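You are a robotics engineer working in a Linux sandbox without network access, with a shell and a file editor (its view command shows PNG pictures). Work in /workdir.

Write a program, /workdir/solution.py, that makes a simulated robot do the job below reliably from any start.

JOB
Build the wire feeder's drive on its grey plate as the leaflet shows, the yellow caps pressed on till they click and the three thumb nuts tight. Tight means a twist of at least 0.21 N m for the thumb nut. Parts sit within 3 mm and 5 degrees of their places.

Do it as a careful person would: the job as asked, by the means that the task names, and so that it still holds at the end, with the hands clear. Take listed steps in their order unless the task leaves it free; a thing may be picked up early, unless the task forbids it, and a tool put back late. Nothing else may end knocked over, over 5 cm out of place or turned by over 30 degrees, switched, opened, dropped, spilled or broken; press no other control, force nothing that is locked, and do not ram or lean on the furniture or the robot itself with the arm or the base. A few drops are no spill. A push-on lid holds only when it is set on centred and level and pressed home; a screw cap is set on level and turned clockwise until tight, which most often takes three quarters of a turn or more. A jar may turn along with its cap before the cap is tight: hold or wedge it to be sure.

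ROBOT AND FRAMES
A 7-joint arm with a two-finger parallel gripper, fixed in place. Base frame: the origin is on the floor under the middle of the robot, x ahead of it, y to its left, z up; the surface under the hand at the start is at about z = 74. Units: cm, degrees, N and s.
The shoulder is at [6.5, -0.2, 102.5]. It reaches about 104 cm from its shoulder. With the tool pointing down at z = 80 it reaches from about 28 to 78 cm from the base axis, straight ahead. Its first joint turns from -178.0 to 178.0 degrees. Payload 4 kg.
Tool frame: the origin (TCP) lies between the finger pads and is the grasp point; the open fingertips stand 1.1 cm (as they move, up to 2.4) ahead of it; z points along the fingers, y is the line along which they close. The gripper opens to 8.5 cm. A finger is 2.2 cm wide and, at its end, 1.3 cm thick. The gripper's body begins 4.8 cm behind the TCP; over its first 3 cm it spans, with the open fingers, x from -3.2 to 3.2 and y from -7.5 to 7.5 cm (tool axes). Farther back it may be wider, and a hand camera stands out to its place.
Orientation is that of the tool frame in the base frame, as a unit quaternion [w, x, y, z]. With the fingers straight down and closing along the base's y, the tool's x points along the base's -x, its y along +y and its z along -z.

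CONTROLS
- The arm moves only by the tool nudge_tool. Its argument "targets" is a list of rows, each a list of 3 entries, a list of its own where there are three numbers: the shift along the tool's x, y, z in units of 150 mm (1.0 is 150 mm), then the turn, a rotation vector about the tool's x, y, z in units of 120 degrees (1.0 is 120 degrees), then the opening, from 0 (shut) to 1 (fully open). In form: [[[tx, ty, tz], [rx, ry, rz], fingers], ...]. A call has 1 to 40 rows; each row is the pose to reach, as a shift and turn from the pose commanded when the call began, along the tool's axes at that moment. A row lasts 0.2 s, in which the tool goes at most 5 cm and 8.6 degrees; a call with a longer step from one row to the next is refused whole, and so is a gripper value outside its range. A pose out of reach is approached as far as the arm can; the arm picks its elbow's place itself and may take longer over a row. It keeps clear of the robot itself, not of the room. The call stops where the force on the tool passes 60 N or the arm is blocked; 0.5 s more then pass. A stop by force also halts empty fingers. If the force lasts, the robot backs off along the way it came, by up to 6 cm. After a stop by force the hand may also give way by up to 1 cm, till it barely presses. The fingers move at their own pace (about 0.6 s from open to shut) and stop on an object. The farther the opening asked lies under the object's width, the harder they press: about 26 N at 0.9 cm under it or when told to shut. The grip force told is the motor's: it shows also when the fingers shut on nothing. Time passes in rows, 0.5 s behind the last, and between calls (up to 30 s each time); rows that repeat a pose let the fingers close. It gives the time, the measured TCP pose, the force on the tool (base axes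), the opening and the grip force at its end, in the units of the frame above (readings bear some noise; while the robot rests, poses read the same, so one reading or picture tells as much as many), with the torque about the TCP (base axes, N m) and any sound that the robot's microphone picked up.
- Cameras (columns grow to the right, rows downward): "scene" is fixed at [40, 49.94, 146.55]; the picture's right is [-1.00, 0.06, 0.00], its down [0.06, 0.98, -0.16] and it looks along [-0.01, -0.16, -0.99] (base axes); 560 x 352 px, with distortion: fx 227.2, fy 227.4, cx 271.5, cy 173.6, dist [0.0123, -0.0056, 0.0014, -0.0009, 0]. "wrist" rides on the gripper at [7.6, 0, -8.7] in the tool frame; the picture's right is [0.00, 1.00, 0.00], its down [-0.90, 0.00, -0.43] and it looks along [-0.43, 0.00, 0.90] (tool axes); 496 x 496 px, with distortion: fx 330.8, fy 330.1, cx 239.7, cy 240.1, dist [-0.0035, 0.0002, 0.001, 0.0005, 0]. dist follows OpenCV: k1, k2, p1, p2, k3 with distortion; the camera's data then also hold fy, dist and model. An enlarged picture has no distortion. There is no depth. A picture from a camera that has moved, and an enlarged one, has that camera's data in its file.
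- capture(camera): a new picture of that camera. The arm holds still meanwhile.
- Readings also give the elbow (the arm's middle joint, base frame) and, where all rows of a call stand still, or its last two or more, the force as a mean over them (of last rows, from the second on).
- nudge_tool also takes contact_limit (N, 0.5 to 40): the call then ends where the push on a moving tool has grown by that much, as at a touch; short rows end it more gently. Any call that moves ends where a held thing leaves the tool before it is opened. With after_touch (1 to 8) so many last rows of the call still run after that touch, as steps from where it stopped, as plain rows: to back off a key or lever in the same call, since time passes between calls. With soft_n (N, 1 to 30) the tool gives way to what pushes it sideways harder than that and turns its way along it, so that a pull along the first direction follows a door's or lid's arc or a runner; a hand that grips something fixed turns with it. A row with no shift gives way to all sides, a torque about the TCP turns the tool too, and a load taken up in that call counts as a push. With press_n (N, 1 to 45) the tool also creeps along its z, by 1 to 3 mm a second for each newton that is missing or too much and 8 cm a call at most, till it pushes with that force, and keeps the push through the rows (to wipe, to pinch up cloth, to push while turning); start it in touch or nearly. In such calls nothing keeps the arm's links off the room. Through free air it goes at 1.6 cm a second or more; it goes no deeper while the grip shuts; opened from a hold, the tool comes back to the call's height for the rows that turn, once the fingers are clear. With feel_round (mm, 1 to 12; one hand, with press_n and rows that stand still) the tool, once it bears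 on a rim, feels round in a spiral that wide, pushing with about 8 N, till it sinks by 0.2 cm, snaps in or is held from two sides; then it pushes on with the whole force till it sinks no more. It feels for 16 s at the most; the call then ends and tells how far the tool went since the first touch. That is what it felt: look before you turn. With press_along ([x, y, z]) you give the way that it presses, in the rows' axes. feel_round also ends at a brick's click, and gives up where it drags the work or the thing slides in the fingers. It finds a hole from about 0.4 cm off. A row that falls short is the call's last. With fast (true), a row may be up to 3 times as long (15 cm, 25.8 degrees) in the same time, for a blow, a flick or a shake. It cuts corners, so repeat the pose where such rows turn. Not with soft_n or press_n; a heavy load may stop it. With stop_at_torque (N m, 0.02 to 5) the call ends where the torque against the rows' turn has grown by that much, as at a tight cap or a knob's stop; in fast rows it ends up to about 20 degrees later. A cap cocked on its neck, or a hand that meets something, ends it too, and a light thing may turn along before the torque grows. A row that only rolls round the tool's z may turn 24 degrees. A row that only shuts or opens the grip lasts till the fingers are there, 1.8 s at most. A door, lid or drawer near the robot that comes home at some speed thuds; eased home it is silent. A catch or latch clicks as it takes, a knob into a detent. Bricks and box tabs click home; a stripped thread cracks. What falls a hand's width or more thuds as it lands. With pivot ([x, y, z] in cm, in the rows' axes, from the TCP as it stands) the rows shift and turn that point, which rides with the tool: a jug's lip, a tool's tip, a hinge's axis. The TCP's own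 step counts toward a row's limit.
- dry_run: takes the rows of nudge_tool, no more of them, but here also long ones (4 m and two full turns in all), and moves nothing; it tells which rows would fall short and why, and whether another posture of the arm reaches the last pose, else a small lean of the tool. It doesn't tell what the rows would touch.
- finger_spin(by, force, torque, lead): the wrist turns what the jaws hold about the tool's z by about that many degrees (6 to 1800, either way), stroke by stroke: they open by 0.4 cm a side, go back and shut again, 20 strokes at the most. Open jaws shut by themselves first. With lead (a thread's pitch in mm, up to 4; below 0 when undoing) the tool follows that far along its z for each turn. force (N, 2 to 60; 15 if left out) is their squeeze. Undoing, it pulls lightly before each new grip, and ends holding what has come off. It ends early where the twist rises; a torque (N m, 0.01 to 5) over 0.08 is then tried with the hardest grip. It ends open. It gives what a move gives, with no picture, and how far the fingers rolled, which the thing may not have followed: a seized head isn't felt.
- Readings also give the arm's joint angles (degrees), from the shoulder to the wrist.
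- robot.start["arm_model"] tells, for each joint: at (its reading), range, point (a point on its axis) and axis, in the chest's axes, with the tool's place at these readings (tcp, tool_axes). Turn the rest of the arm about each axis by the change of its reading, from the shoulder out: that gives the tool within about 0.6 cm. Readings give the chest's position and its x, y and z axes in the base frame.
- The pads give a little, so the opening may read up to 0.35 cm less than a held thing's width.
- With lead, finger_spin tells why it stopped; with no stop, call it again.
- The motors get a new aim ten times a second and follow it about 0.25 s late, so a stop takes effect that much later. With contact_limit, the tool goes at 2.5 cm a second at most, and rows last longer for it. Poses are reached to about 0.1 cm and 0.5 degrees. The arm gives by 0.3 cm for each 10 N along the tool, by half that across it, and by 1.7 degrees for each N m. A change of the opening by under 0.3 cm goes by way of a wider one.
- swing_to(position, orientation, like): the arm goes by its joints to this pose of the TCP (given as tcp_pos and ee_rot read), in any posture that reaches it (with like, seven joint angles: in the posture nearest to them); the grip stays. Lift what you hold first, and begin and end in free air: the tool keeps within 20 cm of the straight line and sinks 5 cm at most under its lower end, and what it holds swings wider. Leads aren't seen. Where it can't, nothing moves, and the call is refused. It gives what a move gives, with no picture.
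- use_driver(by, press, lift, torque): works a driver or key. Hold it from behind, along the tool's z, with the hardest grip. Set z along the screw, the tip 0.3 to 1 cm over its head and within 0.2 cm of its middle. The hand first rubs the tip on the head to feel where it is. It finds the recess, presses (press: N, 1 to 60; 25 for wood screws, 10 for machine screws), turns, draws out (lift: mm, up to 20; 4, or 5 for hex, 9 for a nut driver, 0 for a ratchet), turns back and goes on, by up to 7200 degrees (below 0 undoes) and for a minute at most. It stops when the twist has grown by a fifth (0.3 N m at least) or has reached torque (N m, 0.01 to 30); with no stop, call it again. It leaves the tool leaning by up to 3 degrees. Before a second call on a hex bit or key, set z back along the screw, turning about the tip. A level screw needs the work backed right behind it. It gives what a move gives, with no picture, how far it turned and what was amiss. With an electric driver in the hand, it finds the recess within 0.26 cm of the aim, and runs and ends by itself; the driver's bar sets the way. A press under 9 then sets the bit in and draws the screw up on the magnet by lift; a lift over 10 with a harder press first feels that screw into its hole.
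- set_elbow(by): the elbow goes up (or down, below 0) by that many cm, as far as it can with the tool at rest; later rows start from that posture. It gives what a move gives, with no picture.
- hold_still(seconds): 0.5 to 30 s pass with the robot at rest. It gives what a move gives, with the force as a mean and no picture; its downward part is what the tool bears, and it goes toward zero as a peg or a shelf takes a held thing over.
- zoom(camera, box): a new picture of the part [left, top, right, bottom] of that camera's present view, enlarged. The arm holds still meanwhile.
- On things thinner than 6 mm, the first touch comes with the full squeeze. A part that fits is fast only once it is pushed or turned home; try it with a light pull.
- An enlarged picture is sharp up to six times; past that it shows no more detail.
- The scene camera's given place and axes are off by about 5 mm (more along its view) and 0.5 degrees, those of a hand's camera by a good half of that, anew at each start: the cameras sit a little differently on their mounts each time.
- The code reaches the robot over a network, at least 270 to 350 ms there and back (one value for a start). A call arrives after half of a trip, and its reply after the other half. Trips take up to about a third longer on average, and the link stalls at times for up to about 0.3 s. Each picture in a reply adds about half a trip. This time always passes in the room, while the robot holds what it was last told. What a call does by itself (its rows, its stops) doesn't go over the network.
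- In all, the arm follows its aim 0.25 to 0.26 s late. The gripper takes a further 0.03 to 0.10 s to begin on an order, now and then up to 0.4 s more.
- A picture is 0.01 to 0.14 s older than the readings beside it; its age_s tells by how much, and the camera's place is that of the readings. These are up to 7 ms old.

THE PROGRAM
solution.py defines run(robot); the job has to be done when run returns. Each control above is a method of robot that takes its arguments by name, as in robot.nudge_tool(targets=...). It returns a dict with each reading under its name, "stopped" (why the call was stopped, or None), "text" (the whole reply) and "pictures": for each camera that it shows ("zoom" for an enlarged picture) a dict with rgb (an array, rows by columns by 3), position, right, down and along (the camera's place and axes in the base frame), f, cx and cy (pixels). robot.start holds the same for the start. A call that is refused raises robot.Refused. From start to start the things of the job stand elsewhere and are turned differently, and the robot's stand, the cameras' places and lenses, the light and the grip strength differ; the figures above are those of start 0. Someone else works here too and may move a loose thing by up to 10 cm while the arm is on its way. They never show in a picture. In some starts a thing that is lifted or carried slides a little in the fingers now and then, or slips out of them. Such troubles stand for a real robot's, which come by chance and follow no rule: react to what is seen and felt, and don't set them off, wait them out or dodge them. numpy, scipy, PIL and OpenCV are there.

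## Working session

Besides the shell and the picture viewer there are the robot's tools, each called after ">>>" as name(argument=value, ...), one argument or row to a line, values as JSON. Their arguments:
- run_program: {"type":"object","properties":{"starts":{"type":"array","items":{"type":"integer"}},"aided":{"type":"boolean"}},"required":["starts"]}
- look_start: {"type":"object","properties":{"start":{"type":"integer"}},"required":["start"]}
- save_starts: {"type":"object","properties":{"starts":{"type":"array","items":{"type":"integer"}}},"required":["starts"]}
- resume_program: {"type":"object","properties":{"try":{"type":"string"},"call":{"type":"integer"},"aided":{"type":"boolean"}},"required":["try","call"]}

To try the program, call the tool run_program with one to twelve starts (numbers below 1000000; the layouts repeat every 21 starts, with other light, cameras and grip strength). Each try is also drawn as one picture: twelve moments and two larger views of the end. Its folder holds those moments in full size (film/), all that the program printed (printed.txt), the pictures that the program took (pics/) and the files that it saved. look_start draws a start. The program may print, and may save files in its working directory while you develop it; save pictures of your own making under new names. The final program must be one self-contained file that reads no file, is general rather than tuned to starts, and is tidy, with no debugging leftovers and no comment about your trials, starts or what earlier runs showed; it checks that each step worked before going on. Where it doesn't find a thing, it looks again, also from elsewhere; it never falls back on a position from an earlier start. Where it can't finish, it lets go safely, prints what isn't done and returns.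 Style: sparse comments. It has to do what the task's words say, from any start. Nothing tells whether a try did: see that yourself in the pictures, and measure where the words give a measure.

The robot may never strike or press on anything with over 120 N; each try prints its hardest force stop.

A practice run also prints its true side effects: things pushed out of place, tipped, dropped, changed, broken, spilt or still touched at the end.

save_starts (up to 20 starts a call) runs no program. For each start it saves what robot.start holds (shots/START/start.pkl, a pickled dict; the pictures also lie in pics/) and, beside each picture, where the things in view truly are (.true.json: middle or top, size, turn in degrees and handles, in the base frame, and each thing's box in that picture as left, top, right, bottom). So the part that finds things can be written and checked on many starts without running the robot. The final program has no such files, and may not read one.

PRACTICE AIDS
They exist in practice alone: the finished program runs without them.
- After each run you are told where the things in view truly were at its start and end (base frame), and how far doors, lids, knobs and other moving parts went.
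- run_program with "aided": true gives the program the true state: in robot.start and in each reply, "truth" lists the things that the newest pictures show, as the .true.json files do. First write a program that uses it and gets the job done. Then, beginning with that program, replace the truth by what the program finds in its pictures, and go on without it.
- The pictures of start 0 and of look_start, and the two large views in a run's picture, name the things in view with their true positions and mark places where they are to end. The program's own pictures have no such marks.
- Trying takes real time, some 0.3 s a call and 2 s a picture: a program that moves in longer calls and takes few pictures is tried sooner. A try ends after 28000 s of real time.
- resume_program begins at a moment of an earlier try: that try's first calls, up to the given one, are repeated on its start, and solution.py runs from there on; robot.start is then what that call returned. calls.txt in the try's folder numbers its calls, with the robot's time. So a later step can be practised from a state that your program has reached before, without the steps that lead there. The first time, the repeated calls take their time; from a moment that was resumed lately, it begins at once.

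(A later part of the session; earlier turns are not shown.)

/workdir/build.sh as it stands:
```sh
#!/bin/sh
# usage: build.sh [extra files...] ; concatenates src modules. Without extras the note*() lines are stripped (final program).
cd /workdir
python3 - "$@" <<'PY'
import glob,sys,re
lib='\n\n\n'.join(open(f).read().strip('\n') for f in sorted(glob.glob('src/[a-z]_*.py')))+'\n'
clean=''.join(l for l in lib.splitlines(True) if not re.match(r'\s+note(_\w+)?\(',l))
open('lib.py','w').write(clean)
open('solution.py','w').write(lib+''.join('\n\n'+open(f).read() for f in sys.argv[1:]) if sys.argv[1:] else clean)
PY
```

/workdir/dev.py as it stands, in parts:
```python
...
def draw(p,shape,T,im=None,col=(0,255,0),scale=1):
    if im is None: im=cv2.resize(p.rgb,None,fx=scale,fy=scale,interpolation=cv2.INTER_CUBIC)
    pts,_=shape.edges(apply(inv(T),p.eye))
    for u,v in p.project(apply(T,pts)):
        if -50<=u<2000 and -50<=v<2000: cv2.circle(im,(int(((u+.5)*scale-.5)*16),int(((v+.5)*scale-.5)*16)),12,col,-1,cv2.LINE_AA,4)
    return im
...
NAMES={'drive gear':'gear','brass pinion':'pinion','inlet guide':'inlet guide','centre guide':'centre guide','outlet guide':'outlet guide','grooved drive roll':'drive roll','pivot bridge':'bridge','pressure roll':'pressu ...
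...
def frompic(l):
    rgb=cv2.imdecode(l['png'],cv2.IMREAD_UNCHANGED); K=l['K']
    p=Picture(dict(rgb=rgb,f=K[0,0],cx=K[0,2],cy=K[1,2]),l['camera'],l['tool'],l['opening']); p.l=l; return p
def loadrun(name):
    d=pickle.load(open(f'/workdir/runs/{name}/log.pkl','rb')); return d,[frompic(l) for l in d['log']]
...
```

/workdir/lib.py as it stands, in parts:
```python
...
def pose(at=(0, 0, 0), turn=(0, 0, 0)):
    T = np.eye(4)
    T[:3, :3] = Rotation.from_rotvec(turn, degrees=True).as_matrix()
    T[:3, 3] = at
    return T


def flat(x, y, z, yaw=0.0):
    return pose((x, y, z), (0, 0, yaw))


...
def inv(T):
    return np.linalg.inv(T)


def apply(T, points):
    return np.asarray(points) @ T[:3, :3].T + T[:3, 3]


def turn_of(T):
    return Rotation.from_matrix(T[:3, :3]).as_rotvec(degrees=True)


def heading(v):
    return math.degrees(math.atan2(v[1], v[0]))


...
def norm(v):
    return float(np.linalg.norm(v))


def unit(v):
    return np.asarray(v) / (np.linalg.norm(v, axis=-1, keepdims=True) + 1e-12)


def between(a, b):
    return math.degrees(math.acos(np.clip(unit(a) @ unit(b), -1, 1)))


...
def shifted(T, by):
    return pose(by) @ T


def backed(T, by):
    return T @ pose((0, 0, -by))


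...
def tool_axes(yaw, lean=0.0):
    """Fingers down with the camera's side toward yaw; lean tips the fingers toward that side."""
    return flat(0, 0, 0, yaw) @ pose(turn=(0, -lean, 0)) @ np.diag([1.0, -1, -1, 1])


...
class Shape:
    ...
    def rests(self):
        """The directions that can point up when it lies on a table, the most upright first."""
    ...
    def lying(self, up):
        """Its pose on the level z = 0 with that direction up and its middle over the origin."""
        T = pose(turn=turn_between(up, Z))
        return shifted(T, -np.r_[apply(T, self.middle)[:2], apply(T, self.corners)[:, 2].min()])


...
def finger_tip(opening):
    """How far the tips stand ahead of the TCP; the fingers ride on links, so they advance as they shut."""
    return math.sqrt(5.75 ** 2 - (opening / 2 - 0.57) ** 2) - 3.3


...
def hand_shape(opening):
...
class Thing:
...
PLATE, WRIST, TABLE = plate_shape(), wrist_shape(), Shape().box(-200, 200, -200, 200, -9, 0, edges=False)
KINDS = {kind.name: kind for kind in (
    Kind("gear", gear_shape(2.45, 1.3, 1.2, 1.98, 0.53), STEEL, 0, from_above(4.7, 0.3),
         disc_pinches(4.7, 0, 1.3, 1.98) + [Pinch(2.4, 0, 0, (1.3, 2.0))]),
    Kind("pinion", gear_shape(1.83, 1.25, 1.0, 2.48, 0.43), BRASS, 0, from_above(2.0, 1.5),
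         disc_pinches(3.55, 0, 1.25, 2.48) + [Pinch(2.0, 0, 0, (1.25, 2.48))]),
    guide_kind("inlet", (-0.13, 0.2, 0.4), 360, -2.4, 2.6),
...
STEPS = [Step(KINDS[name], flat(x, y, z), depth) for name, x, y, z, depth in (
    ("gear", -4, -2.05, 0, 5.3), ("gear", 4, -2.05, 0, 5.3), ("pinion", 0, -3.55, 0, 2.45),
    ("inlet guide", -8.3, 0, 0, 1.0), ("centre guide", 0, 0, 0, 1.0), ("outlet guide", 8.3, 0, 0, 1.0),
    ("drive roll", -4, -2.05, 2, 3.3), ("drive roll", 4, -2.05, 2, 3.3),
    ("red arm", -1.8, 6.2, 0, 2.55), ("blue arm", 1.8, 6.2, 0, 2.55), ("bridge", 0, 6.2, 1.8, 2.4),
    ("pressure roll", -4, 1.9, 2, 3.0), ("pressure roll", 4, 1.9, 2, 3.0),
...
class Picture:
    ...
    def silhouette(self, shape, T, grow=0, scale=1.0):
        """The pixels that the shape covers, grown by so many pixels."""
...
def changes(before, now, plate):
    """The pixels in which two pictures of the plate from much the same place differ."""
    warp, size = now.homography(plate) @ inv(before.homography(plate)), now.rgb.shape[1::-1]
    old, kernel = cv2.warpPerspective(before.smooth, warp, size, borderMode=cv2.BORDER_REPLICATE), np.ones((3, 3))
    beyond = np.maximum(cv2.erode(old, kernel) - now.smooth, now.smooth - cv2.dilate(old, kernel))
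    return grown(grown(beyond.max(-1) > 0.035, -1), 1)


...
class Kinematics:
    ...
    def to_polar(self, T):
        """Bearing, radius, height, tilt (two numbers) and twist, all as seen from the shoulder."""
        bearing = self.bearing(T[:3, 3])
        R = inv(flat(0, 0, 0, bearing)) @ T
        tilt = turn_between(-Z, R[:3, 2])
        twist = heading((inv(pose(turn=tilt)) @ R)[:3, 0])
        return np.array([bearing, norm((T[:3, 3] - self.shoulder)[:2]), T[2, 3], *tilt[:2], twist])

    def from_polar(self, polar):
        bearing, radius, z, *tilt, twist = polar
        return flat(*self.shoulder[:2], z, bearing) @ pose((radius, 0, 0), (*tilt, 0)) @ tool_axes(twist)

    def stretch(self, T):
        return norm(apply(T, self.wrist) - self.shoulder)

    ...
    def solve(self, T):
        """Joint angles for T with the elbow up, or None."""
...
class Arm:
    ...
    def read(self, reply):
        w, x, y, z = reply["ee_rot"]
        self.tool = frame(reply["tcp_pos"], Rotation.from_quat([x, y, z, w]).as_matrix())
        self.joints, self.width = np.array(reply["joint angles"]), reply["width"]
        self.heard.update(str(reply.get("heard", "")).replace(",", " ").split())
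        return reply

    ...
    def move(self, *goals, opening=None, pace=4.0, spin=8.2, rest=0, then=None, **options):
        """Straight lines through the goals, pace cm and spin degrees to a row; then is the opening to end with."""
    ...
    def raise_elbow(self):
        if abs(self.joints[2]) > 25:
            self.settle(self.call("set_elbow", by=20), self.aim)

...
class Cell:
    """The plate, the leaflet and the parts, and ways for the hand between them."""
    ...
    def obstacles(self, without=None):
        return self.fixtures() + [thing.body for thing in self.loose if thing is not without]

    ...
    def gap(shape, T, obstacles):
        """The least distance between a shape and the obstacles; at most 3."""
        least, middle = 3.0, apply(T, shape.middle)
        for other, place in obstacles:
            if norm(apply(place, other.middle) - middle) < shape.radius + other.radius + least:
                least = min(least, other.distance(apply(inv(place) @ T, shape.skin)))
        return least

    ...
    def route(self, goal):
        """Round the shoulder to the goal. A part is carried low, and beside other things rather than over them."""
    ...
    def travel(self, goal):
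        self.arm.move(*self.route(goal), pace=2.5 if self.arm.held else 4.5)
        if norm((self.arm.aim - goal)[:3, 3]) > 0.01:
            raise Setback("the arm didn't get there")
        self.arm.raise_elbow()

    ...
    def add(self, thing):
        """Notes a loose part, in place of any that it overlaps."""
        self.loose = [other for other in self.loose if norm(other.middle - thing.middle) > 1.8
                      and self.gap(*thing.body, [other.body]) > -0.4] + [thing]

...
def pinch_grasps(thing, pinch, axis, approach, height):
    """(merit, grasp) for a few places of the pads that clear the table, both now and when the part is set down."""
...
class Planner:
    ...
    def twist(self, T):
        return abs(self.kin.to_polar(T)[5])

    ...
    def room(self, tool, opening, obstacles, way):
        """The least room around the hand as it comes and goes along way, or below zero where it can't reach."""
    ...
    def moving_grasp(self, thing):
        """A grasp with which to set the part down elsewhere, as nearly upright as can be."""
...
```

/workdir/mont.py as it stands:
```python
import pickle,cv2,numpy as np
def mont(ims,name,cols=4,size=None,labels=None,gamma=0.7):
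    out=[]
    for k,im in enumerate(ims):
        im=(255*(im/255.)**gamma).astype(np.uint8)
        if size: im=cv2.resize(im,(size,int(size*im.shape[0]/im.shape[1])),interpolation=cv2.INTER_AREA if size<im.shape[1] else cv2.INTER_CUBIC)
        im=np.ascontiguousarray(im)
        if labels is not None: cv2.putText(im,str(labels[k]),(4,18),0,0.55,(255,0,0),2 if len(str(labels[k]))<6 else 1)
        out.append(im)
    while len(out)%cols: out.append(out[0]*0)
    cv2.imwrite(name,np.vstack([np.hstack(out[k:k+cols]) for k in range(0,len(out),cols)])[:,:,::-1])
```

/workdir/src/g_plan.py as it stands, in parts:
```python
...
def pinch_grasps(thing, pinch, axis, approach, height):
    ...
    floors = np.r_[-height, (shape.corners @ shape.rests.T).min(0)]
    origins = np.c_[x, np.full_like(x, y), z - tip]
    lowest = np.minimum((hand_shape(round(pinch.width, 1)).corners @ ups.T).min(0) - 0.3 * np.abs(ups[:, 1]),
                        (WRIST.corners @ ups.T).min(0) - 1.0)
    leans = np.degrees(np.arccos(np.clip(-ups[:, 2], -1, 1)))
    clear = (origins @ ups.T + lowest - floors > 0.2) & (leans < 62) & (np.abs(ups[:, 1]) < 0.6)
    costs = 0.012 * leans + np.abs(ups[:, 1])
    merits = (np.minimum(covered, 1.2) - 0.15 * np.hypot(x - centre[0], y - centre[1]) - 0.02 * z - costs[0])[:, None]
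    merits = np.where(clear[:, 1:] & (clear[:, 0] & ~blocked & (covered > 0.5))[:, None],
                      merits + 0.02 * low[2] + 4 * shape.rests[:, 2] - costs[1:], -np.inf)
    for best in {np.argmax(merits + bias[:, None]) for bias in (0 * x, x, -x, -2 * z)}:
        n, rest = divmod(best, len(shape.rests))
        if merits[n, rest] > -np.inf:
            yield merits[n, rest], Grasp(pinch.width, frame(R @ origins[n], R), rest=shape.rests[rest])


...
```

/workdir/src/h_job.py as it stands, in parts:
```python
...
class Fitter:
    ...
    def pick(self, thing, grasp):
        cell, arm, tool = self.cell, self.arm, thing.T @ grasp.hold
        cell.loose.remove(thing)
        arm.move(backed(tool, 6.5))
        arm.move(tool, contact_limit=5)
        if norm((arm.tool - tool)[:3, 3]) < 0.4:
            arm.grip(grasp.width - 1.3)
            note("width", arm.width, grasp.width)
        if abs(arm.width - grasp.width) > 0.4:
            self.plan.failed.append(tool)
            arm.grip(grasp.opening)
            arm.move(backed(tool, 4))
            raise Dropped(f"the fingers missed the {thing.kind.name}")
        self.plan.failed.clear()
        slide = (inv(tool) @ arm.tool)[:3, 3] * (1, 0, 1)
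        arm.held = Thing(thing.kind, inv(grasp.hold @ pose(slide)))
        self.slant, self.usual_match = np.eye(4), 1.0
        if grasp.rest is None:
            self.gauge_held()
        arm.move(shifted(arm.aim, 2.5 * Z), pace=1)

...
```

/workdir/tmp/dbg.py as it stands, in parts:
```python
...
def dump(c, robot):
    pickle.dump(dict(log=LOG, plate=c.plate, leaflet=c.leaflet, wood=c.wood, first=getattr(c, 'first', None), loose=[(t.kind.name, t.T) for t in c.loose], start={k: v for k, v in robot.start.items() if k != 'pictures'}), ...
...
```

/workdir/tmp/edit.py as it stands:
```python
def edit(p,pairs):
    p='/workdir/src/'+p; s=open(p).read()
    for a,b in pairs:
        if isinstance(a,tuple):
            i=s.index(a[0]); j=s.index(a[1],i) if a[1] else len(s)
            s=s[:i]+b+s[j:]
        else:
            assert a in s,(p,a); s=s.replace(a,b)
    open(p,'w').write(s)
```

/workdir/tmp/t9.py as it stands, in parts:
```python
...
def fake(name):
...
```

```bash
cd /workdir && cat > tmp/x21.py <<'EOF'
np.set_printoptions(precision=2, suppress=True, linewidth=200)
def run(robot):
    arm = Arm(robot); cell = Cell(arm); rng = np.random.default_rng(1)
    res = {}
    for k in range(8):
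        pol = np.array([rng.uniform(45, 85), rng.uniform(40, 68), 104, 0, 0, rng.uniform(-40, 40)])
        top = arm.kin.from_polar(pol)
        for name in ('fast', 'rows', 'slowend'):
            cell.travel(arm.kin.from_polar(pol + [-15, -5, 3, 0, 0, 0]))
            cell.travel(top)
            goal = shifted(top, -9 * Z)
            arm.move(backed(goal, 6.5))
            if name == 'fast': arm.move(goal, contact_limit=5)
            if name == 'rows': arm.move(goal, contact_limit=5, pace=0.5)
            if name == 'slowend': arm.move(goal, contact_limit=5, pace=0.3)
            res.setdefault(name, []).append(norm((arm.tool - goal)[:3, 3]))
    for k, v in res.items(): print(k, np.array(v), np.mean(v).round(3))
EOF
cat lib.py tmp/x21.py > solution.py
```

```text
(no output)
```

>>> run_program(
  starts=[6],
)

```text
start 6: the program crashed; ended at 12 s after 5 calls; force stops 0; side effects: none; picture: runs/021_start6/film.png
truly, at the start (base frame, cm): brass pinion middle [32.1, 32.4, 75.3], turned -60.0 degrees; drive gear middle [9.5, 75.5, 75.0], turned 124.0 degrees; grooved drive roll middle [47.6, 52.4, 75.0], turned 173.0 degrees; drive gear middle [15.2, 51.9, 75.0], turned -61.0 degrees; grooved drive roll middle [21.9, 70.5, 75.0], turned 103.0 degrees; inlet guide middle [33.1, 63.4, 76.0], turned -140.0 degrees; centre guide middle [21.0, 58.0, 76.0], turned 115.0 degrees; outlet guide middle [-2.2, 66.4, 76.0], turned 119.0 degrees; pressure arm middle [49.1, 26.0, 76.5], turned 88.0 degrees; pressure roll middle [83.9, 21.4, 75.0], turned -77.0 degrees; tension lever middle [62.7, 28.1, 75.1], turned 65.0 degrees; pressure arm middle [58.3, 17.8, 76.5], turned 142.0 degrees; pressure roll middle [75.2, 7.8, 75.0], turned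 -178.0 degrees; tension lever middle [70.1, 19.2, 75.1], turned -104.0 degrees; pivot bridge middle [67.7, 42.1, 74.5], turned -116.0 degrees; retaining cap middle [74.4, 48.0, 74.8], turned -71.0 degrees
truly, at the end (base frame, cm): brass pinion middle [32.1, 32.4, 75.3], turned -60.0 degrees; drive gear middle [9.5, 75.5, 75.0], turned 124.0 degrees; grooved drive roll middle [47.6, 52.4, 75.0], turned 173.0 degrees; drive gear middle [15.2, 51.9, 75.0], turned -61.0 degrees; grooved drive roll middle [21.9, 70.5, 75.0], turned 103.0 degrees; inlet guide middle [33.1, 63.4, 76.0], turned -140.0 degrees; centre guide middle [21.0, 58.0, 76.0], turned 115.0 degrees; outlet guide middle [-2.2, 66.4, 76.0], turned 119.0 degrees; pressure arm middle [49.1, 26.0, 76.5], turned 88.0 degrees; pressure roll middle [83.9, 21.4, 75.0], turned -77.0 degrees; tension lever middle [62.7, 28.1, 75.1], turned 65.0 degrees; pressure arm middle [58.3, 17.8, 76.5], turned 142.0 degrees; pressure roll middle [75.2, 7.8, 75.0], turned -178.0 degrees; tension lever middle [70.1, 19.2, 75.1], turned -104.0 degrees; pivot bridge middle [67.7, 42.1, 74.5], turned -116.0 degrees; retaining cap middle [74.4, 48.0, 74.8], turned -71.0 degrees
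Traceback (most recent call last):
  File "solution.py", line 1763, in run
    cell.travel(top)
    ~~~~~~~~~~~^^^^^
  File "solution.py", line 1147, in travel
    raise Setback("the arm didn't get there")
<run_path>.Setback: the arm didn't get there
```

```bash
cd /workdir && cat runs/021_start6/calls.txt; cat > tmp/x21.py <<'EOF'
np.set_printoptions(precision=2, suppress=True, linewidth=200)
def run(robot):
    arm = Arm(robot); cell = Cell(arm); rng = np.random.default_rng(1)
    res = {}
    def go(T):
        r = arm.move(*cell.route(T), pace=4.5)
        if norm((arm.aim - T)[:3, 3]) > 0.01: print('short', (arm.tool - T)[:3, 3], turn_of(inv(T) @ arm.tool), r['stopped'], arm.joints); arm.move(T)
        arm.raise_elbow()
    for k in range(8):
        pol = np.array([rng.uniform(45, 85), rng.uniform(40, 64), 93, 0, 0, rng.uniform(-40, 40)])
        top = arm.kin.from_polar(pol)
        for name in ('fast', 'rows', 'slowend'):
            go(arm.kin.from_polar(pol + [-15, -5, 3, 0, 0, 0]))
            go(top)
            goal = shifted(top, -9 * Z)
            arm.move(backed(goal, 6.5))
            if name == 'fast': arm.move(goal, contact_limit=5)
            if name == 'rows': arm.move(goal, contact_limit=5, pace=0.5)
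            if name == 'slowend': arm.move(goal, contact_limit=5, pace=0.3)
            res.setdefault(name, []).append(norm((arm.tool - goal)[:3, 3]))
            arm.move(top)
    for k, v in res.items(): print(k, np.array(v), np.mean(v).round(3))
EOF
sed -i 's/rng.uniform(45, 85)/rng.uniform(65, 85)/; s/93, 0, 0/93, 0, 0/' tmp/x21.py; cat lib.py tmp/x21.py > solution.py
```

```text
1 0.4 s dry_run
2 6.5 s nudge_tool
3 8.4 s set_elbow
4 8.8 s dry_run
5 11.8 s nudge_tool
```

>>> run_program(
  starts=[6],
  aided=true,
)

```text
start 6: the program ran to its end; ended at 327 s after 169 calls; force stops 0; side effects: none; picture: runs/022_start6/film.png
truly, at the start (base frame, cm): brass pinion middle [32.1, 32.4, 75.3], turned -60.0 degrees; drive gear middle [9.5, 75.5, 75.0], turned 124.0 degrees; grooved drive roll middle [47.6, 52.4, 75.0], turned 173.0 degrees; drive gear middle [15.2, 51.9, 75.0], turned -61.0 degrees; grooved drive roll middle [21.9, 70.5, 75.0], turned 103.0 degrees; inlet guide middle [33.1, 63.4, 76.0], turned -140.0 degrees; centre guide middle [21.0, 58.0, 76.0], turned 115.0 degrees; outlet guide middle [-2.2, 66.4, 76.0], turned 119.0 degrees; pressure arm middle [49.1, 26.0, 76.5], turned 88.0 degrees; pressure roll middle [83.9, 21.4, 75.0], turned -77.0 degrees; tension lever middle [62.7, 28.1, 75.1], turned 65.0 degrees; pressure arm middle [58.3, 17.8, 76.5], turned 142.0 degrees; pressure roll middle [75.2, 7.8, 75.0], turned -178.0 degrees; tension lever middle [70.1, 19.2, 75.1], turned -104.0 degrees; pivot bridge middle [67.7, 42.1, 74.5], turned -116.0 degrees; retaining cap middle [74.4, 48.0, 74.8], turned -71.0 degrees
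truly, at the end (base frame, cm): brass pinion middle [32.1, 32.4, 75.3], turned -60.0 degrees; drive gear middle [9.5, 75.5, 75.0], turned 124.0 degrees; grooved drive roll middle [47.6, 52.4, 75.0], turned 173.0 degrees; drive gear middle [15.2, 51.9, 75.0], turned -61.0 degrees; grooved drive roll middle [21.9, 70.5, 75.0], turned 103.0 degrees; inlet guide middle [33.1, 63.4, 76.0], turned -140.0 degrees; centre guide middle [21.0, 58.0, 76.0], turned 115.0 degrees; outlet guide middle [-2.2, 66.4, 76.0], turned 119.0 degrees; pressure arm middle [49.1, 26.0, 76.5], turned 88.0 degrees; pressure roll middle [83.9, 21.4, 75.0], turned -77.0 degrees; tension lever middle [62.7, 28.1, 75.1], turned 65.0 degrees; pressure arm middle [58.3, 17.8, 76.5], turned 142.0 degrees; pressure roll middle [75.2, 7.8, 75.0], turned -178.0 degrees; tension lever middle [70.1, 19.2, 75.1], turned -104.0 degrees; pivot bridge middle [67.7, 42.1, 74.5], turned -116.0 degrees; retaining cap middle [74.4, 48.0, 74.8], turned -71.0 degrees
fast [0.07 0.09 0.17 0.21 0.21 0.12 0.25 0.14] 0.156
rows [0.12 0.11 0.17 0.15 0.12 0.06 0.06 0.06] 0.107
slowend [0.05 0.07 0.08 0.13 0.1  0.05 0.08 0.08] 0.078
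```

```bash
cd /workdir && cat > tmp/t22.py <<'EOF'
exec(open('/workdir/tmp/t9.py').read().split("if __name__")[0])
for name,nm,nfit in (('020_start1','inlet guide',3),('020_start3','bridge',10)):
    d,arm,c,pl=fake(name)
    c.loose=[Thing(KINDS[k],T) for k,T in d['loose']]
    c.fitted=[Thing(s.kind,c.plate@s.place) for s in STEPS[:nfit]]
    th=[t for t in c.loose if t.kind.name==nm][0]
    print(name,th.T[:3,3],th.tilt,c.kin.to_polar(th.T@tool_axes(0))[[0,1,5]],(inv(c.plate)@th.T)[:3,3], 'leaflet',(inv(c.leaflet)@th.T)[:3,3],heading((inv(c.leaflet)@th.T)[:3,0]))
    print([(o.kind.name,round(c.gap(*o.body,[th.body]),1)) for o in c.loose if o is not th and c.gap(*o.body,[th.body])<3])
    thing=th
    up, ranked, height = thing.T[2, :3], [], thing.T[2, 3] - thing.bottom
    for pinch in thing.kind.pinches:
        for axis in pinch.axes[np.abs(pinch.axes @ up) < 0.6]:
            for lean in range(-60, 61, 10):
                approach = apply(pose(turn=axis * lean), unit(axis * (axis @ up) - up))
                for merit, grasp in pinch_grasps(thing, pinch, axis, approach, height):
                    tool=thing.T@grasp.hold
                    if pl.twist(tool)<168 and c.kin.stretch(tool)<c.kin.span+3: print('  ',pinch.width,lean,round(merit,2),c.kin.to_polar(tool).round(0),'stretch',round(c.kin.stretch(tool)-c.kin.span,1),round(c.kin.stretch(backed(tool,9))-c.kin.span,1),round(pl.room(tool,grasp.width+0.7,c.obstacles(th),-tool[:3,2]),2),c.kin.solve(tool) is not None)
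EOF
python3 tmp/t22.py | awk 'NR<70'; python3 - <<'EOF'
exec(open('/workdir/dev.py').read())
from PIL import Image
ims=[np.array(Image.open(f'/workdir/runs/020_start{s}/film.png').convert('RGB')) for s in (1,3)]
print(ims[0].shape)
import glob; print(sorted(glob.glob('/workdir/runs/020_start1/film/*')))
EOF
```

```text
020_start1 [32.482 71.618 74.002] 0.0014637131845394405 [ 69.712  76.345 -83.207] [-26.191  22.38   -7.008] leaflet [-28.06    4.571  -0.008] 22.52095692104766
[]
   1.56 -30 4.44 [ 71.  76.  79. -30.  -3.  96.] stretch 2.8 4.1 -1.0 False
   1.56 -30 3.77 [ 71.  76.  79. -30.  -3.  96.] stretch 2.8 4.2 -1.0 False
   1.56 -30 4.29 [ 71.  76.  77. -30.  -3.  96.] stretch 2.7 3.9 -1.0 False
   1.56 -30 4.1 [ 69.  76.  78. -30.  -4.  97.] stretch 2.6 3.7 -1.0 False
   1.56 -20 4.01 [ 71.  76.  80. -20.  -2.  96.] stretch 2.6 3.9 -1.0 False
   1.56 -20 4.45 [ 69.  76.  79. -20.  -3.  97.] stretch 2.5 3.6 -1.0 False
   1.56 -20 4.49 [ 71.  76.  77. -20.  -2.  96.] stretch 2.4 3.5 -1.0 False
   1.56 -20 4.68 [ 71.  76.  79. -20.  -2.  96.] stretch 2.5 3.8 -1.0 False
   1.56 -10 4.7 [ 69.  76.  78. -10.  -1.  97.] stretch 2.7 3.9 -1.0 False
   1.56 -10 4.72 [ 71.  76.  77. -10.  -1.  96.] stretch 2.5 3.6 -1.0 False
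   1.56 -10 4.28 [ 70.  76.  80. -10.  -1.  97.] stretch 2.8 4.1 -1.0 False
   1.56 -10 4.93 [ 70.  76.  79. -10.  -1.  96.] stretch 2.7 4.0 -1.0 False
   1.56 0 4.94 [71. 76. 77. -0.  0. 96.] stretch 2.9 4.1 -1.0 False
   1.56 0 4.94 [ 71.  76.  77.  -0.   0. -84.] stretch 2.9 4.0 -1.0 False
   1.56 10 4.59 [ 69.  77.  77. -10.  -1. -82.] stretch 2.6 3.6 -1.0 False
   1.56 10 4.71 [ 71.  76.  77. -10.  -1. -84.] stretch 2.5 3.5 -1.0 False
   1.56 10 4.29 [ 70.  76.  80. -10.  -1. -83.] stretch 2.8 4.1 -1.0 False
   1.56 10 4.94 [ 70.  76.  79. -10.  -1. -84.] stretch 2.7 4.0 -1.0 False
   1.56 20 4.49 [ 71.  76.  77. -20.  -2. -84.] stretch 2.4 3.5 -1.0 False
   1.56 20 4.46 [ 69.  76.  79. -20.  -2. -83.] stretch 2.5 3.6 -1.0 False
   1.56 20 4.01 [ 71.  76.  80. -20.  -2. -84.] stretch 2.6 3.9 -1.0 False
   1.56 20 4.68 [ 71.  76.  79. -20.  -2. -84.] stretch 2.5 3.8 -1.0 False
   1.56 30 4.45 [ 71.  76.  79. -30.  -3. -84.] stretch 2.8 4.1 -1.0 False
   1.56 30 4.2 [ 70.  76.  79. -30.  -4. -83.] stretch 2.6 3.8 -1.0 False
   1.56 30 3.77 [ 71.  76.  79. -30.  -3. -84.] stretch 2.8 4.2 -1.0 False
   1.56 30 4.27 [ 71.  76.  77. -30.  -3. -85.] stretch 2.7 3.9 -1.0 False
   5.0 0 4.88 [70. 76. 79. -0. -0.  7.] stretch 2.5 3.9 -1.0 False
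   5.0 10 4.71 [ 70.  76.  79.   1. -10.   7.] stretch -2.6 -2.7 -0.07 True
   5.0 10 4.49 [ 70.  77.  79.   1. -10.   7.] stretch -1.8 -1.9 -0.05 True
   5.0 10 4.57 [ 70.  75.  78.   1. -10.   7.] stretch -3.2 -3.3 -0.11 True
   5.0 10 4.31 [ 70.  76.  79.   1. -10.   7.] stretch -2.6 -2.7 0.01 True
   5.0 20 4.27 [ 70.  76.  79.   2. -20.   7.] stretch -7.4 -9.1 -0.03 True
   5.0 20 4.31 [ 70.  75.  78.   2. -20.   7.] stretch -8.7 -10.5 -0.35 True
   5.0 20 4.47 [ 70.  76.  78.   2. -20.   7.] stretch -8.3 -10.1 -0.25 True
   5.0 20 3.99 [ 70.  75.  79.   2. -20.   7.] stretch -8.4 -10.2 -0.25 True
   5.0 30 4.22 [ 70.  75.  78.   4. -30.   7.] stretch -13.5 -17.1 -0.39 True
   5.0 30 4.06 [ 70.  76.  79.   4. -30.   7.] stretch -12.6 -16.1 -0.21 True
   5.0 30 4.04 [ 70.  75.  78.   4. -30.   7.] stretch -13.9 -17.4 -0.47 True
   5.0 30 3.75 [ 70.  75.  79.   4. -30.   7.] stretch -13.7 -17.2 -0.41 True
   5.0 40 3.85 [ 69.  75.  78.   5. -40.   7.] stretch -18.4 -23.8 -0.63 True
   5.0 40 3.71 [ 69.  75.  78.   5. -40.   7.] stretch -18.5 -23.8 -0.56 True
   5.0 40 3.99 [ 70.  75.  78.   5. -40.   7.] stretch -18.3 -23.6 -0.57 True
   5.0 40 3.8 [ 70.  76.  79.   5. -40.   7.] stretch -17.4 -22.6 -0.37 True
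   5.0 50 3.62 [ 69.  75.  77.   6. -50.   7.] stretch -22.0 -29.1 -0.74 False
   5.0 50 3.47 [ 69.  75.  78.   6. -50.   7.] stretch -22.2 -29.1 -0.69 False
   5.0 50 3.74 [ 69.  75.  78.   6. -50.   7.] stretch -21.9 -28.9 -0.69 False
   5.0 50 3.55 [ 70.  76.  79.   6. -50.   7.] stretch -21.2 -28.1 -0.49 False
   5.0 60 3.5 [ 69.  75.  77.   7. -60.   7.] stretch -24.3 -32.6 -0.76 True
   5.0 60 3.29 [ 70.  75.  78.   7. -60.   7.] stretch -23.9 -32.1 -0.64 True
   5.0 60 3.02 [ 69.  74.  78.   7. -60.   7.] stretch -24.7 -32.9 -0.79 True
   5.0 60 3.35 [ 69.  75.  77.   7. -60.   7.] stretch -24.4 -32.6 -0.8 True
020_start3 [ 92.695 -10.945  74.054] 0.00017021171958433534 [ -7.194  87.393 149.717] [44.767 11.631 -7.007] leaflet [ 39.767 -12.369  -0.007] -172.42462061199925
[]
   2.0 20 3.81 [ -6.  85.  77. -10. -17. -31.] stretch 2.9 1.3 -1.0 False
   2.0 -20 3.75 [ -6.  85.  77. -10. -17. 149.] stretch 2.7 1.1 -1.0 False
(1000, 1280, 3)
['/workdir/runs/020_start1/film/00_0s.png', '/workdir/runs/020_start1/film/01_25s.png', '/workdir/runs/020_start1/film/02_45s.png', '/workdir/runs/020_start1/film/03_72s.png', '/workdir/runs/020_start1/film/04_89s.png', '/workdir/runs/020_start1/film/05_119s.png', '/workdir/runs/020_start1/film/06_171s.png', '/workdir/runs/020_start1/film/07_216s.png', '/workdir/runs/020_start1/film/08_255s.png', '/workdir/runs/020_start1/film/09_318s.png', '/workdir/runs/020_start1/film/10_374s.png', '/workdir/runs/020_start1/film/11_459s.png']
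```

```bash
cd /workdir && cat > tmp/t23.py <<'EOF'
exec(open('/workdir/tmp/t9.py').read().split("if __name__")[0])
d,arm,c,pl=fake('020_start3'); c.loose=[]; c.leaflet=None
for nm in sys.argv[1:]:
    kind=KINDS[nm]; print(nm,end=': ')
    for r in (76,82,86,89,92):
        s=''
        for yaw in range(0,int(kind.period or 1),30 if kind.period==360 else 15):
            th=Thing(kind,flat(*c.kin.shoulder[:2],c.table,-10)@flat(r,0,0,yaw)@kind.shape.lying(Z))
            g=pl.moving_grasp(th); s+='.' if g and g.rest[2]>.99 else 'o' if g else 'X'
        print(r,s,end='  ',flush=True)
    print()
EOF
(python3 tmp/t23.py gear pinion "drive roll" "pressure roll" cap nut bridge "inlet guide" & python3 tmp/t23.py lever "red arm" "centre guide"> tmp/o2.txt; wait; cat tmp/o2.txt); python3 - <<'EOF'
exec(open('/workdir/dev.py').read())
import glob
for k in KINDS.values(): print(k.name,k.shape.rests.round(1).tolist() if k.period else sorted(set(k.shape.rests[:,2].round(2))))
R={}
for f in glob.glob('/workdir/runs/0[12][0789]*/log.pkl'):
    d=pickle.load(open(f,'rb'))
    if not isinstance(d,dict) or not d.get('first'): continue
    kin=Kinematics(d['start'])
    for k,T in d['first']: R.setdefault(k,[]).append(norm((apply(T,KINDS[k].shape.middle)-kin.shoulder)[:2]))
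for k,v in R.items(): print(k,np.sort(v)[::-1][:5].round(0),round(min(v)))
EOF
```

```text
gear: 76 .  82 .  86 .  89 .  92 .  
pinion: 76 .  82 .  86 .  89 .  92 .  
drive roll: 76 .  82 .  86 .  89 .  92 .  
pressure roll: 76 .  82 .  86 .  89 .  92 .  
cap: 76 .  82 .  86 .  89 .  92 .  
nut: 76 .  82 .  86 .  89 .  92 .  
bridge: 76 ............  82 ...XX...XX..  86 XXXXXXXXXXXX  89 XXXXXXXXXXXX  92 XXXXXXXXXXXX  
inlet guide: 76 ............  82 ............  86 ............  89 ............  92 ............  
lever: 76 ............  82 ............  86 ............  89 ............  92 ............  
red arm: 76 ............  82 ............  86 ............  89 ............  92 ............  
centre guide: 76 ............  82 ............  86 ............  89 ............  92 ...X.....X..  
gear [np.float64(-1.0), np.float64(-0.0), np.float64(1.0)]
pinion [np.float64(-1.0), np.float64(-0.55), np.float64(0.0), np.float64(1.0)]
inlet guide [[0.0, 0.0, 1.0], [0.8, 0.0, 0.6], [-0.9, -0.0, 0.5], [0.8, 0.3, 0.5], [0.8, -0.3, 0.5], [-0.8, 0.3, 0.4], [-0.8, -0.3, 0.4], [-0.0, 1.0, -0.0], [-0.0, -1.0, -0.0], [0.0, 0.0, -1.0]]
centre guide [[0.0, 0.0, 1.0], [-0.9, 0.0, 0.5], [0.9, 0.0, 0.5], [-0.8, 0.3, 0.4], [-0.8, -0.3, 0.4], [0.8, 0.3, 0.4], [0.8, -0.3, 0.4], [-0.0, 1.0, -0.0], [0.0, -1.0, 0.0], [0.0, 0.0, -1.0]]
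outlet guide [[0.0, 0.0, 1.0], [-0.8, 0.0, 0.6], [0.9, 0.0, 0.5], [-0.8, 0.3, 0.5], [-0.8, -0.3, 0.5], [0.8, 0.3, 0.4], [0.8, -0.3, 0.4], [-0.0, 1.0, -0.0], [0.0, -1.0, 0.0], [0.0, 0.0, -1.0]]
drive roll [np.float64(-1.0), np.float64(0.0), np.float64(1.0)]
red arm [[0.0, 0.0, 1.0], [0.0, -1.0, -0.0], [0.6, 0.8, 0.0], [-0.9, 0.5, -0.0], [0.6, 0.8, -0.2], [-0.8, 0.5, -0.3], [0.6, 0.4, -0.7], [-0.7, 0.0, -0.7], [0.0, -0.5, -0.8]]
blue arm [[0.0, 0.0, 1.0], [0.0, -1.0, -0.0], [-0.6, 0.8, 0.0], [0.9, 0.5, -0.0], [-0.6, 0.8, -0.2], [0.8, 0.5, -0.3], [-0.6, 0.4, -0.7], [0.7, 0.0, -0.7], [0.0, -0.5, -0.8]]
bridge [[0.0, 0.0, 1.0], [-0.0, 1.0, -0.0], [-0.0, -1.0, -0.0], [1.0, -0.0, -0.0], [-1.0, -0.0, -0.0], [-0.0, -0.0, -1.0]]
pressure roll [np.float64(-1.0), np.float64(-0.0), np.float64(1.0)]
cap [np.float64(-1.0), np.float64(0.02), np.float64(1.0)]
lever [[0.0, 0.0, 1.0], [0.6, -0.0, 0.8], [-0.6, -0.0, 0.8], [-1.0, -0.0, 0.2], [1.0, 0.0, 0.2], [-1.0, 0.0, 0.0], [1.0, 0.0, 0.0], [0.0, -1.0, 0.0], [-1.0, -0.0, -0.2], [1.0, -0.0, -0.2], [-0.6, -0.0, -0.8], [0.6, -0.0, -0.8], [-0.0, 0.0, -1.0]]
nut [np.float64(-1.0), np.float64(-0.0), np.float64(1.0)]
gear [88. 80. 78. 77. 77.] 33
drive roll [90. 76. 75. 75. 75.] 36
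pinion [67. 66. 65. 63. 62.] 37
outlet guide [84. 77. 74. 72. 72.] 32
inlet guide [88. 88. 78. 76. 76.] 28
centre guide [83. 80. 80. 72. 71.] 34
nut [88. 82. 82. 81. 79.] 31
red arm [73. 73. 65. 61. 61.] 38
lever [84. 84. 79. 77. 75.] 36
pressure roll [84. 84. 81. 76. 72.] 33
bridge [87. 79. 79. 75. 70.] 32
blue arm [74. 73. 71. 71. 69.] 36
cap [84. 83. 80. 80. 74.] 31
```

```bash
cd /workdir && python3 - <<'EOF'
exec(open('/workdir/tmp/edit.py').read())
edit('g_plan.py',[("(covered > 0.5)","(covered > 0.25)")])
edit('h_job.py',[("arm.move(tool, contact_limit=5)\n        if norm((arm.tool - tool)[:3, 3]) < 0.4:","arm.move(tool, contact_limit=5, pace=0.3)\n        if norm((arm.tool - tool)[:3, 3]) < 0.4:")])
EOF
./build.sh; python3 tmp/t23.py bridge; cat > tmp/t24.py <<'EOF'
exec(open('/workdir/tmp/t9.py').read().split("if __name__")[0])
d,arm,c,pl=fake('020_start3'); c.loose=[]; c.leaflet=None
kind=KINDS['bridge']
for r in (84,87,90):
  for yaw in (0,30,45,60,90):
    th=Thing(kind,flat(*c.kin.shoulder[:2],c.table,-10)@flat(r,0,0,yaw)@kind.shape.lying(Z))
    g=pl.moving_grasp(th)
    if g:
        tool=th.T@g.hold; h=hand_shape(round(g.width,1)); tip=finger_tip(g.width)
        pads=apply(g.hold,[(x,0,tip) for x in (-1.1,1.1)])
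        print(r,yaw,g.width,c.kin.to_polar(tool).round(0),'pad corners',pads.round(2).tolist())
    else: print(r,yaw,None)
EOF
python3 tmp/t24.py
```

```text
bridge: 76 ............  82 ............  86 ............  89 ............  92 ...X.....X..  
84 0 2.0 [-10.  82.  77.   0. -30.  -0.] pad corners [[-1.38, 0.0, 0.2], [0.52, 0.0, 1.3]]
84 30 2.0 [-11.  83.  77.  15. -26.  31.] pad corners [[-1.38, 0.0, 0.2], [0.52, 0.0, 1.3]]
84 45 2.0 [-12.  82.  77.  22. -21.  47.] pad corners [[-3.05, 0.0, 0.28], [-1.14, 0.0, 1.38]]
84 60 6.0 [-10.  83.  76. -15. -26. -30.] pad corners [[-0.0, 0.77, 0.21], [-0.0, -1.13, 1.31]]
84 90 6.0 [-10.  83.  76.  -0. -20.  -0.] pad corners [[-0.0, 1.4, 0.22], [0.0, -0.67, 0.97]]
87 0 2.0 [-10.  85.  77.   0. -30.  -0.] pad corners [[-1.38, 0.0, 0.2], [0.52, 0.0, 1.3]]
87 30 2.0 [-11.  84.  77.  16. -26.  31.] pad corners [[-3.05, 0.0, 0.28], [-1.14, 0.0, 1.38]]
87 45 2.0 [-12.  85.  77.  29. -27.  47.] pad corners [[-2.81, 0.0, 0.24], [-1.13, 0.0, 1.66]]
87 60 6.0 [-10.  86.  76. -20. -35. -30.] pad corners [[-0.0, 0.53, 0.22], [-0.0, -1.15, 1.63]]
87 90 6.0 [-10.  86.  76.  -0. -30.  -0.] pad corners [[-0.0, 0.77, 0.21], [-0.0, -1.13, 1.31]]
90 0 2.0 [-10.  87.  77.   0. -30.  -0.] pad corners [[-3.05, 0.0, 0.28], [-1.14, 0.0, 1.38]]
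90 30 2.0 [-11.  89.  77.  20. -34.  31.] pad corners [[-0.97, 0.0, 0.22], [0.72, 0.0, 1.64]]
90 45 2.0 [-12.  87.  76.  44. -41.  47.] pad corners [[-2.4, 0.0, 0.23], [-1.3, 0.0, 2.14]]
90 60 6.0 [-10.  89.  76. -25. -43. -30.] pad corners [[-0.0, 0.48, 0.22], [0.0, -0.93, 1.9]]
90 90 6.0 [-10.  89.  76.  -0. -40.  -0.] pad corners [[-0.0, 0.53, 0.22], [-0.0, -1.15, 1.63]]
```

```bash
cd /workdir && cat > tmp/t25.py <<'EOF'
exec(open('/workdir/dev.py').read())
import glob
cases=[]
for f in sorted(glob.glob('/workdir/runs/020*')):
    name=f.split('/')[-1]; d,pics=loadrun(name); seen=set()
    byn={p.l['n']:p for p in pics}
    for i,p in enumerate(pics):
        o=p.l.get('onplate')
        if o:
            key=(o['kind'],o['nfit'],tuple(np.round(o['around'][:2]/2)))
            if key in seen: continue
            seen.add(key)
            tr=[t for t in p.l['truth'] if NAMES.get(t['name'],'x') in o['kind'] and norm((np.array(t['centre'])-o['around'])[:2])<7]
            print(name,p.l['n'],o['kind'],o['n'],'found' if 'T' in p.l else None,[((inv(d['plate'])@np.r_[t['centre'],1])[:3].round(1).tolist(),t.get('tilt')) for t in tr], 'T' in p.l and (apply(inv(d['plate'])@p.l['T'],KINDS[o['kind']].shape.middle).round(1),round(between(p.l['T'][:3,2],Z))))
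            cases.append(dict(name=name,pics=[q.l for q in pics[i:i+o['n']]],ref=byn[o['ref']].l,o=o,plate=d['plate'],leaflet=d['leaflet'],wood=d['wood'],truth=tr,start=d['start']))
pickle.dump(cases,open('/workdir/tmp/onplate.pkl','wb'))
ims=[];lab=[]
for k,c in enumerate(cases):
    for l in c['pics'][:1]:
        p=frompic(l); im=p.rgb
        if 'T' in l: im=draw(p,KINDS[l['kind']].shape,l['T'])
        ims.append(im); lab.append(f"{k} {c['name'][4:]} {c['o']['kind']}")
mont(ims,'/workdir/tmp/a.png',cols=4,size=400,labels=lab,gamma=0.8)
EOF
python3 tmp/t25.py
```

```text
020_start1 66 gear 3 None [] False
020_start12 212 centre guide 3 None [] False
020_start12 501 pressure roll 3 None [([-3.9, 1.9, 3.0], 0)] False
020_start13 73 gear 3 None [] False
020_start13 282 gear 3 found [] (array([ 7.6, -4.5,  2.7]), 73)
020_start13 496 gear 3 None [] False
020_start13 756 gear 3 None [([-3.9, -2.1, 1.0], 0), ([-10.2, 1.4, -5.4], 0)] False
020_start15 258 inlet guide 3 None [([-8.2, 6.9, 2.0], 0)] False
020_start15 313 inlet guide 3 None [([-8.2, 6.9, 2.0], 0)] False
020_start3 270 drive roll 3 found [([-4.0, -2.0, 2.9], 0)] (array([-4. , -2. ,  2.9]), 1)
020_start6 265 outlet guide 3 None [([8.9, -5.0, 0.9], 90)] False
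020_start8 117 pinion 3 found [([-0.1, -3.1, 3.3], 21)] (array([-0. , -3. ,  2.8]), 151)
020_start8 223 centre guide 3 None [([-4.4, 3.5, 0.8], 90)] False
020_start9 91 gear 3 None [([4.1, -2.1, 1.0], 0)] False
020_start9 431 gear 3 None [([-4.0, -2.1, 1.0], 0), ([4.1, -2.1, 1.0], 0)] False
```

View /workdir/tmp/a.png

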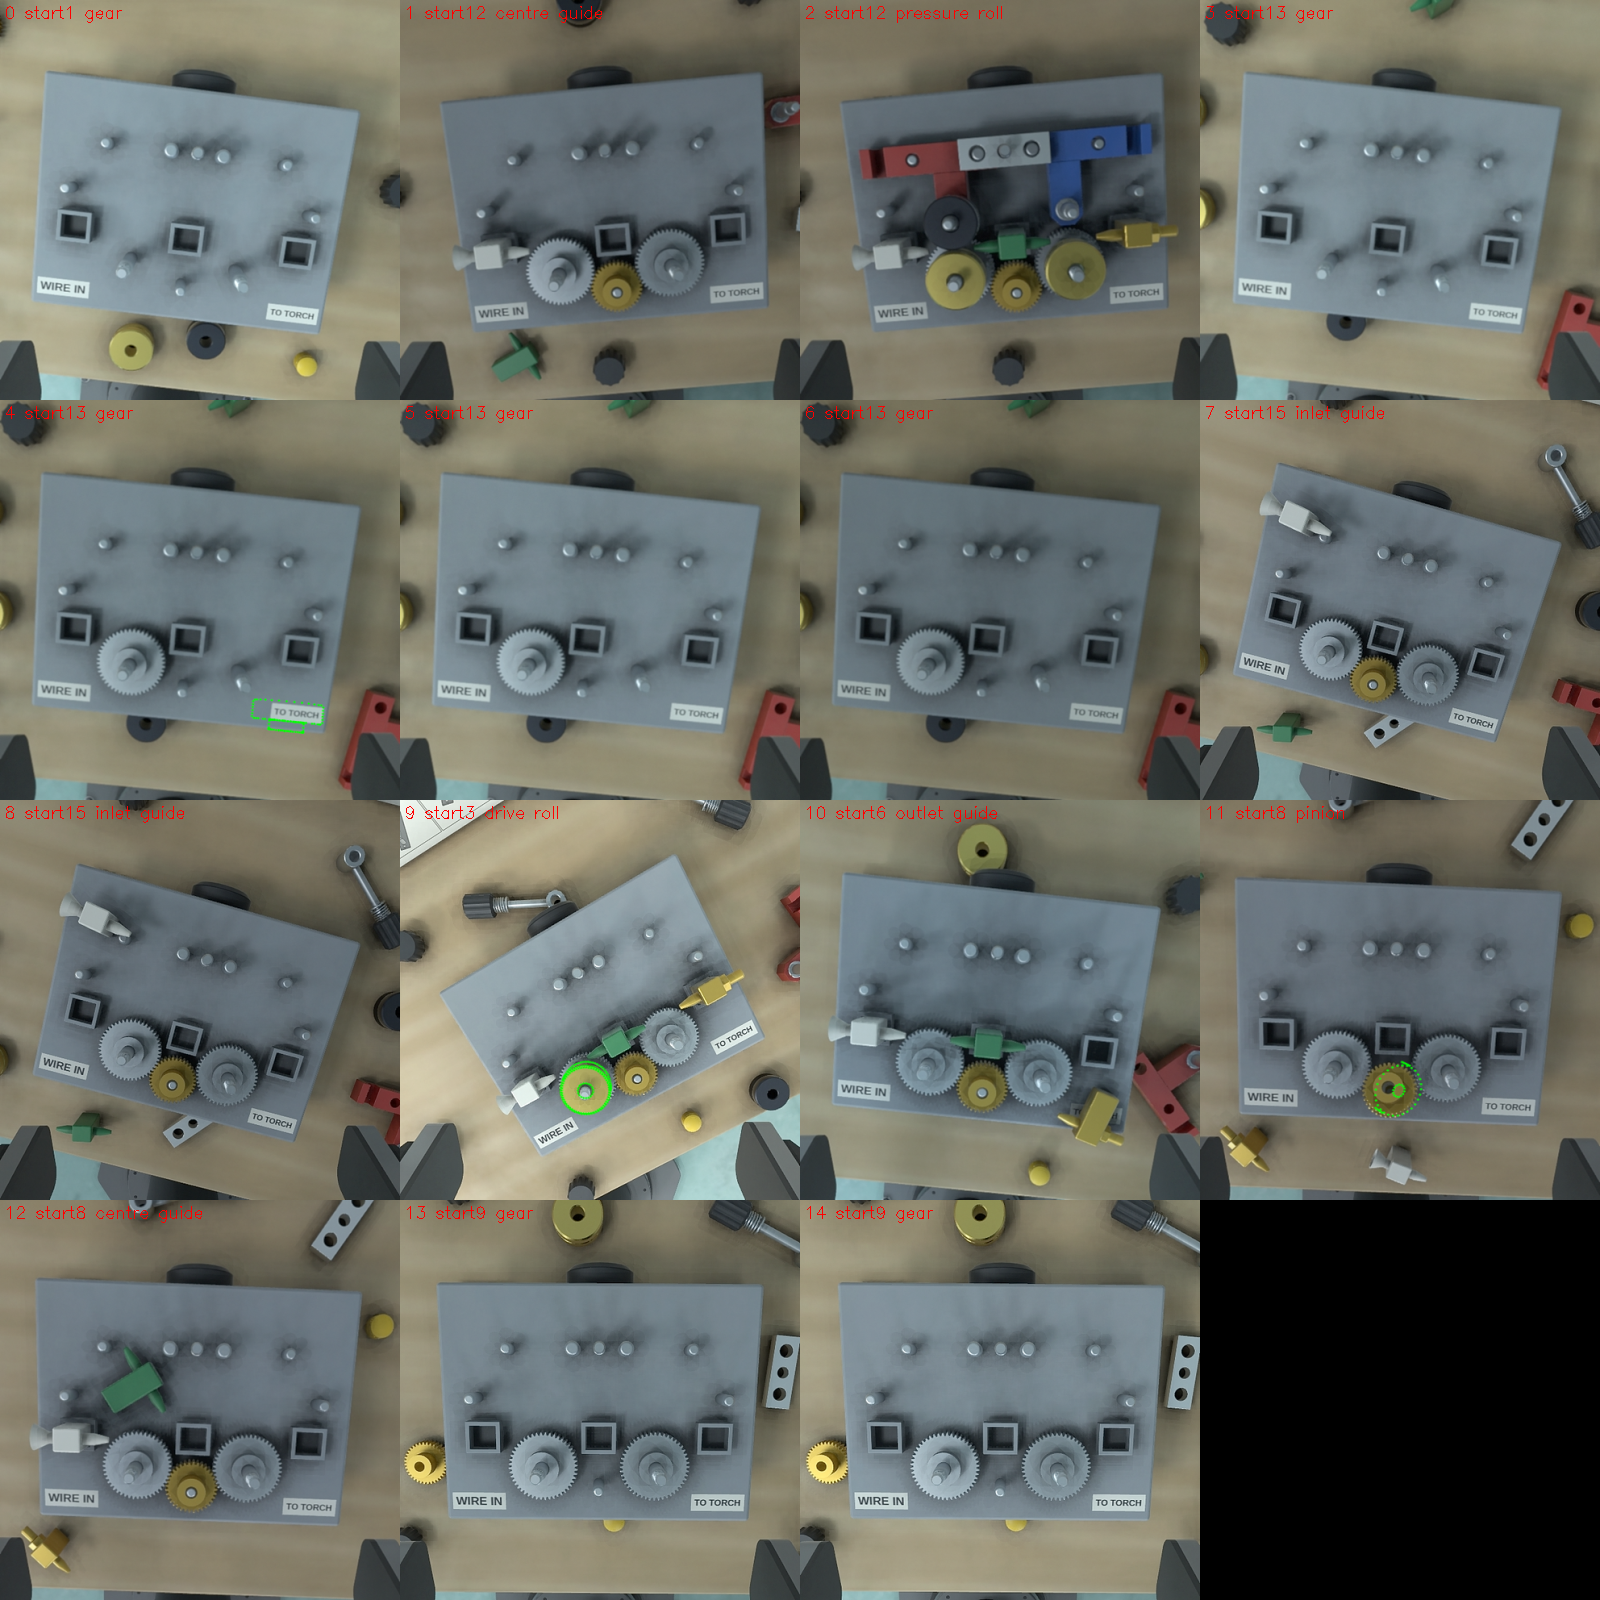

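```bash
cd /workdir && cat > tmp/t26.py <<'EOF'
exec(open('/workdir/dev.py').read())
cases=pickle.load(open('/workdir/tmp/onplate.pkl','rb'))
ims=[];lab=[]
for k,c in enumerate(cases):
    if k in (5,6,8,14): continue
    top,ref=frompic(c['pics'][0]),frompic(c['ref'])
    ch=changes(ref,top,c['plate'])
    m=top.silhouette(PLATE,c['plate'],-8)
    print(k,c['name'],top.rgb[m].mean(0).round(),ref.rgb[ref.silhouette(PLATE,c['plate'],-8)].mean(0).round(),(top.eye-ref.eye).round(2))
    im=top.rgb.copy(); im[ch]=im[ch]*0.5+(128,0,0); ims.append(im); lab.append(str(k))
mont(ims,'/workdir/tmp/a.png',cols=4,size=330,labels=lab,gamma=0.8)
EOF
python3 tmp/t26.py
```

```text
0 020_start1 [107. 126. 135.] [ 97. 114. 123.] [ 0.02  0.14 -0.12]
1 020_start12 [73. 83. 89.] [80. 91. 97.] [ 0.01 -0.1  -0.02]
2 020_start12 [59. 64. 65.] [67. 72. 74.] [ 0.05 -0.14 -0.14]
3 020_start13 [ 97. 113. 121.] [ 82.  96. 103.] [ 0.16  0.11 -0.3 ]
4 020_start13 [ 86. 101. 108.] [78. 91. 98.] [-0.02  0.2  -0.02]
7 020_start15 [80. 90. 97.] [78. 89. 95.] [-0.2  -0.24 -0.16]
9 020_start3 [112. 125. 124.] [108. 121. 123.] [0.11 0.11 0.21]
10 020_start6 [76. 92. 99.] [ 77.  94. 102.] [-0.28  0.12  0.17]
11 020_start8 [74. 83. 90.] [79. 90. 99.] [ 0.25  0.14 -0.  ]
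12 020_start8 [76. 87. 92.] [76. 86. 93.] [ 0.06 -0.02 -0.03]
13 020_start9 [ 87. 101. 108.] [ 85.  98. 105.] [-0.24 -0.18 -0.06]
```

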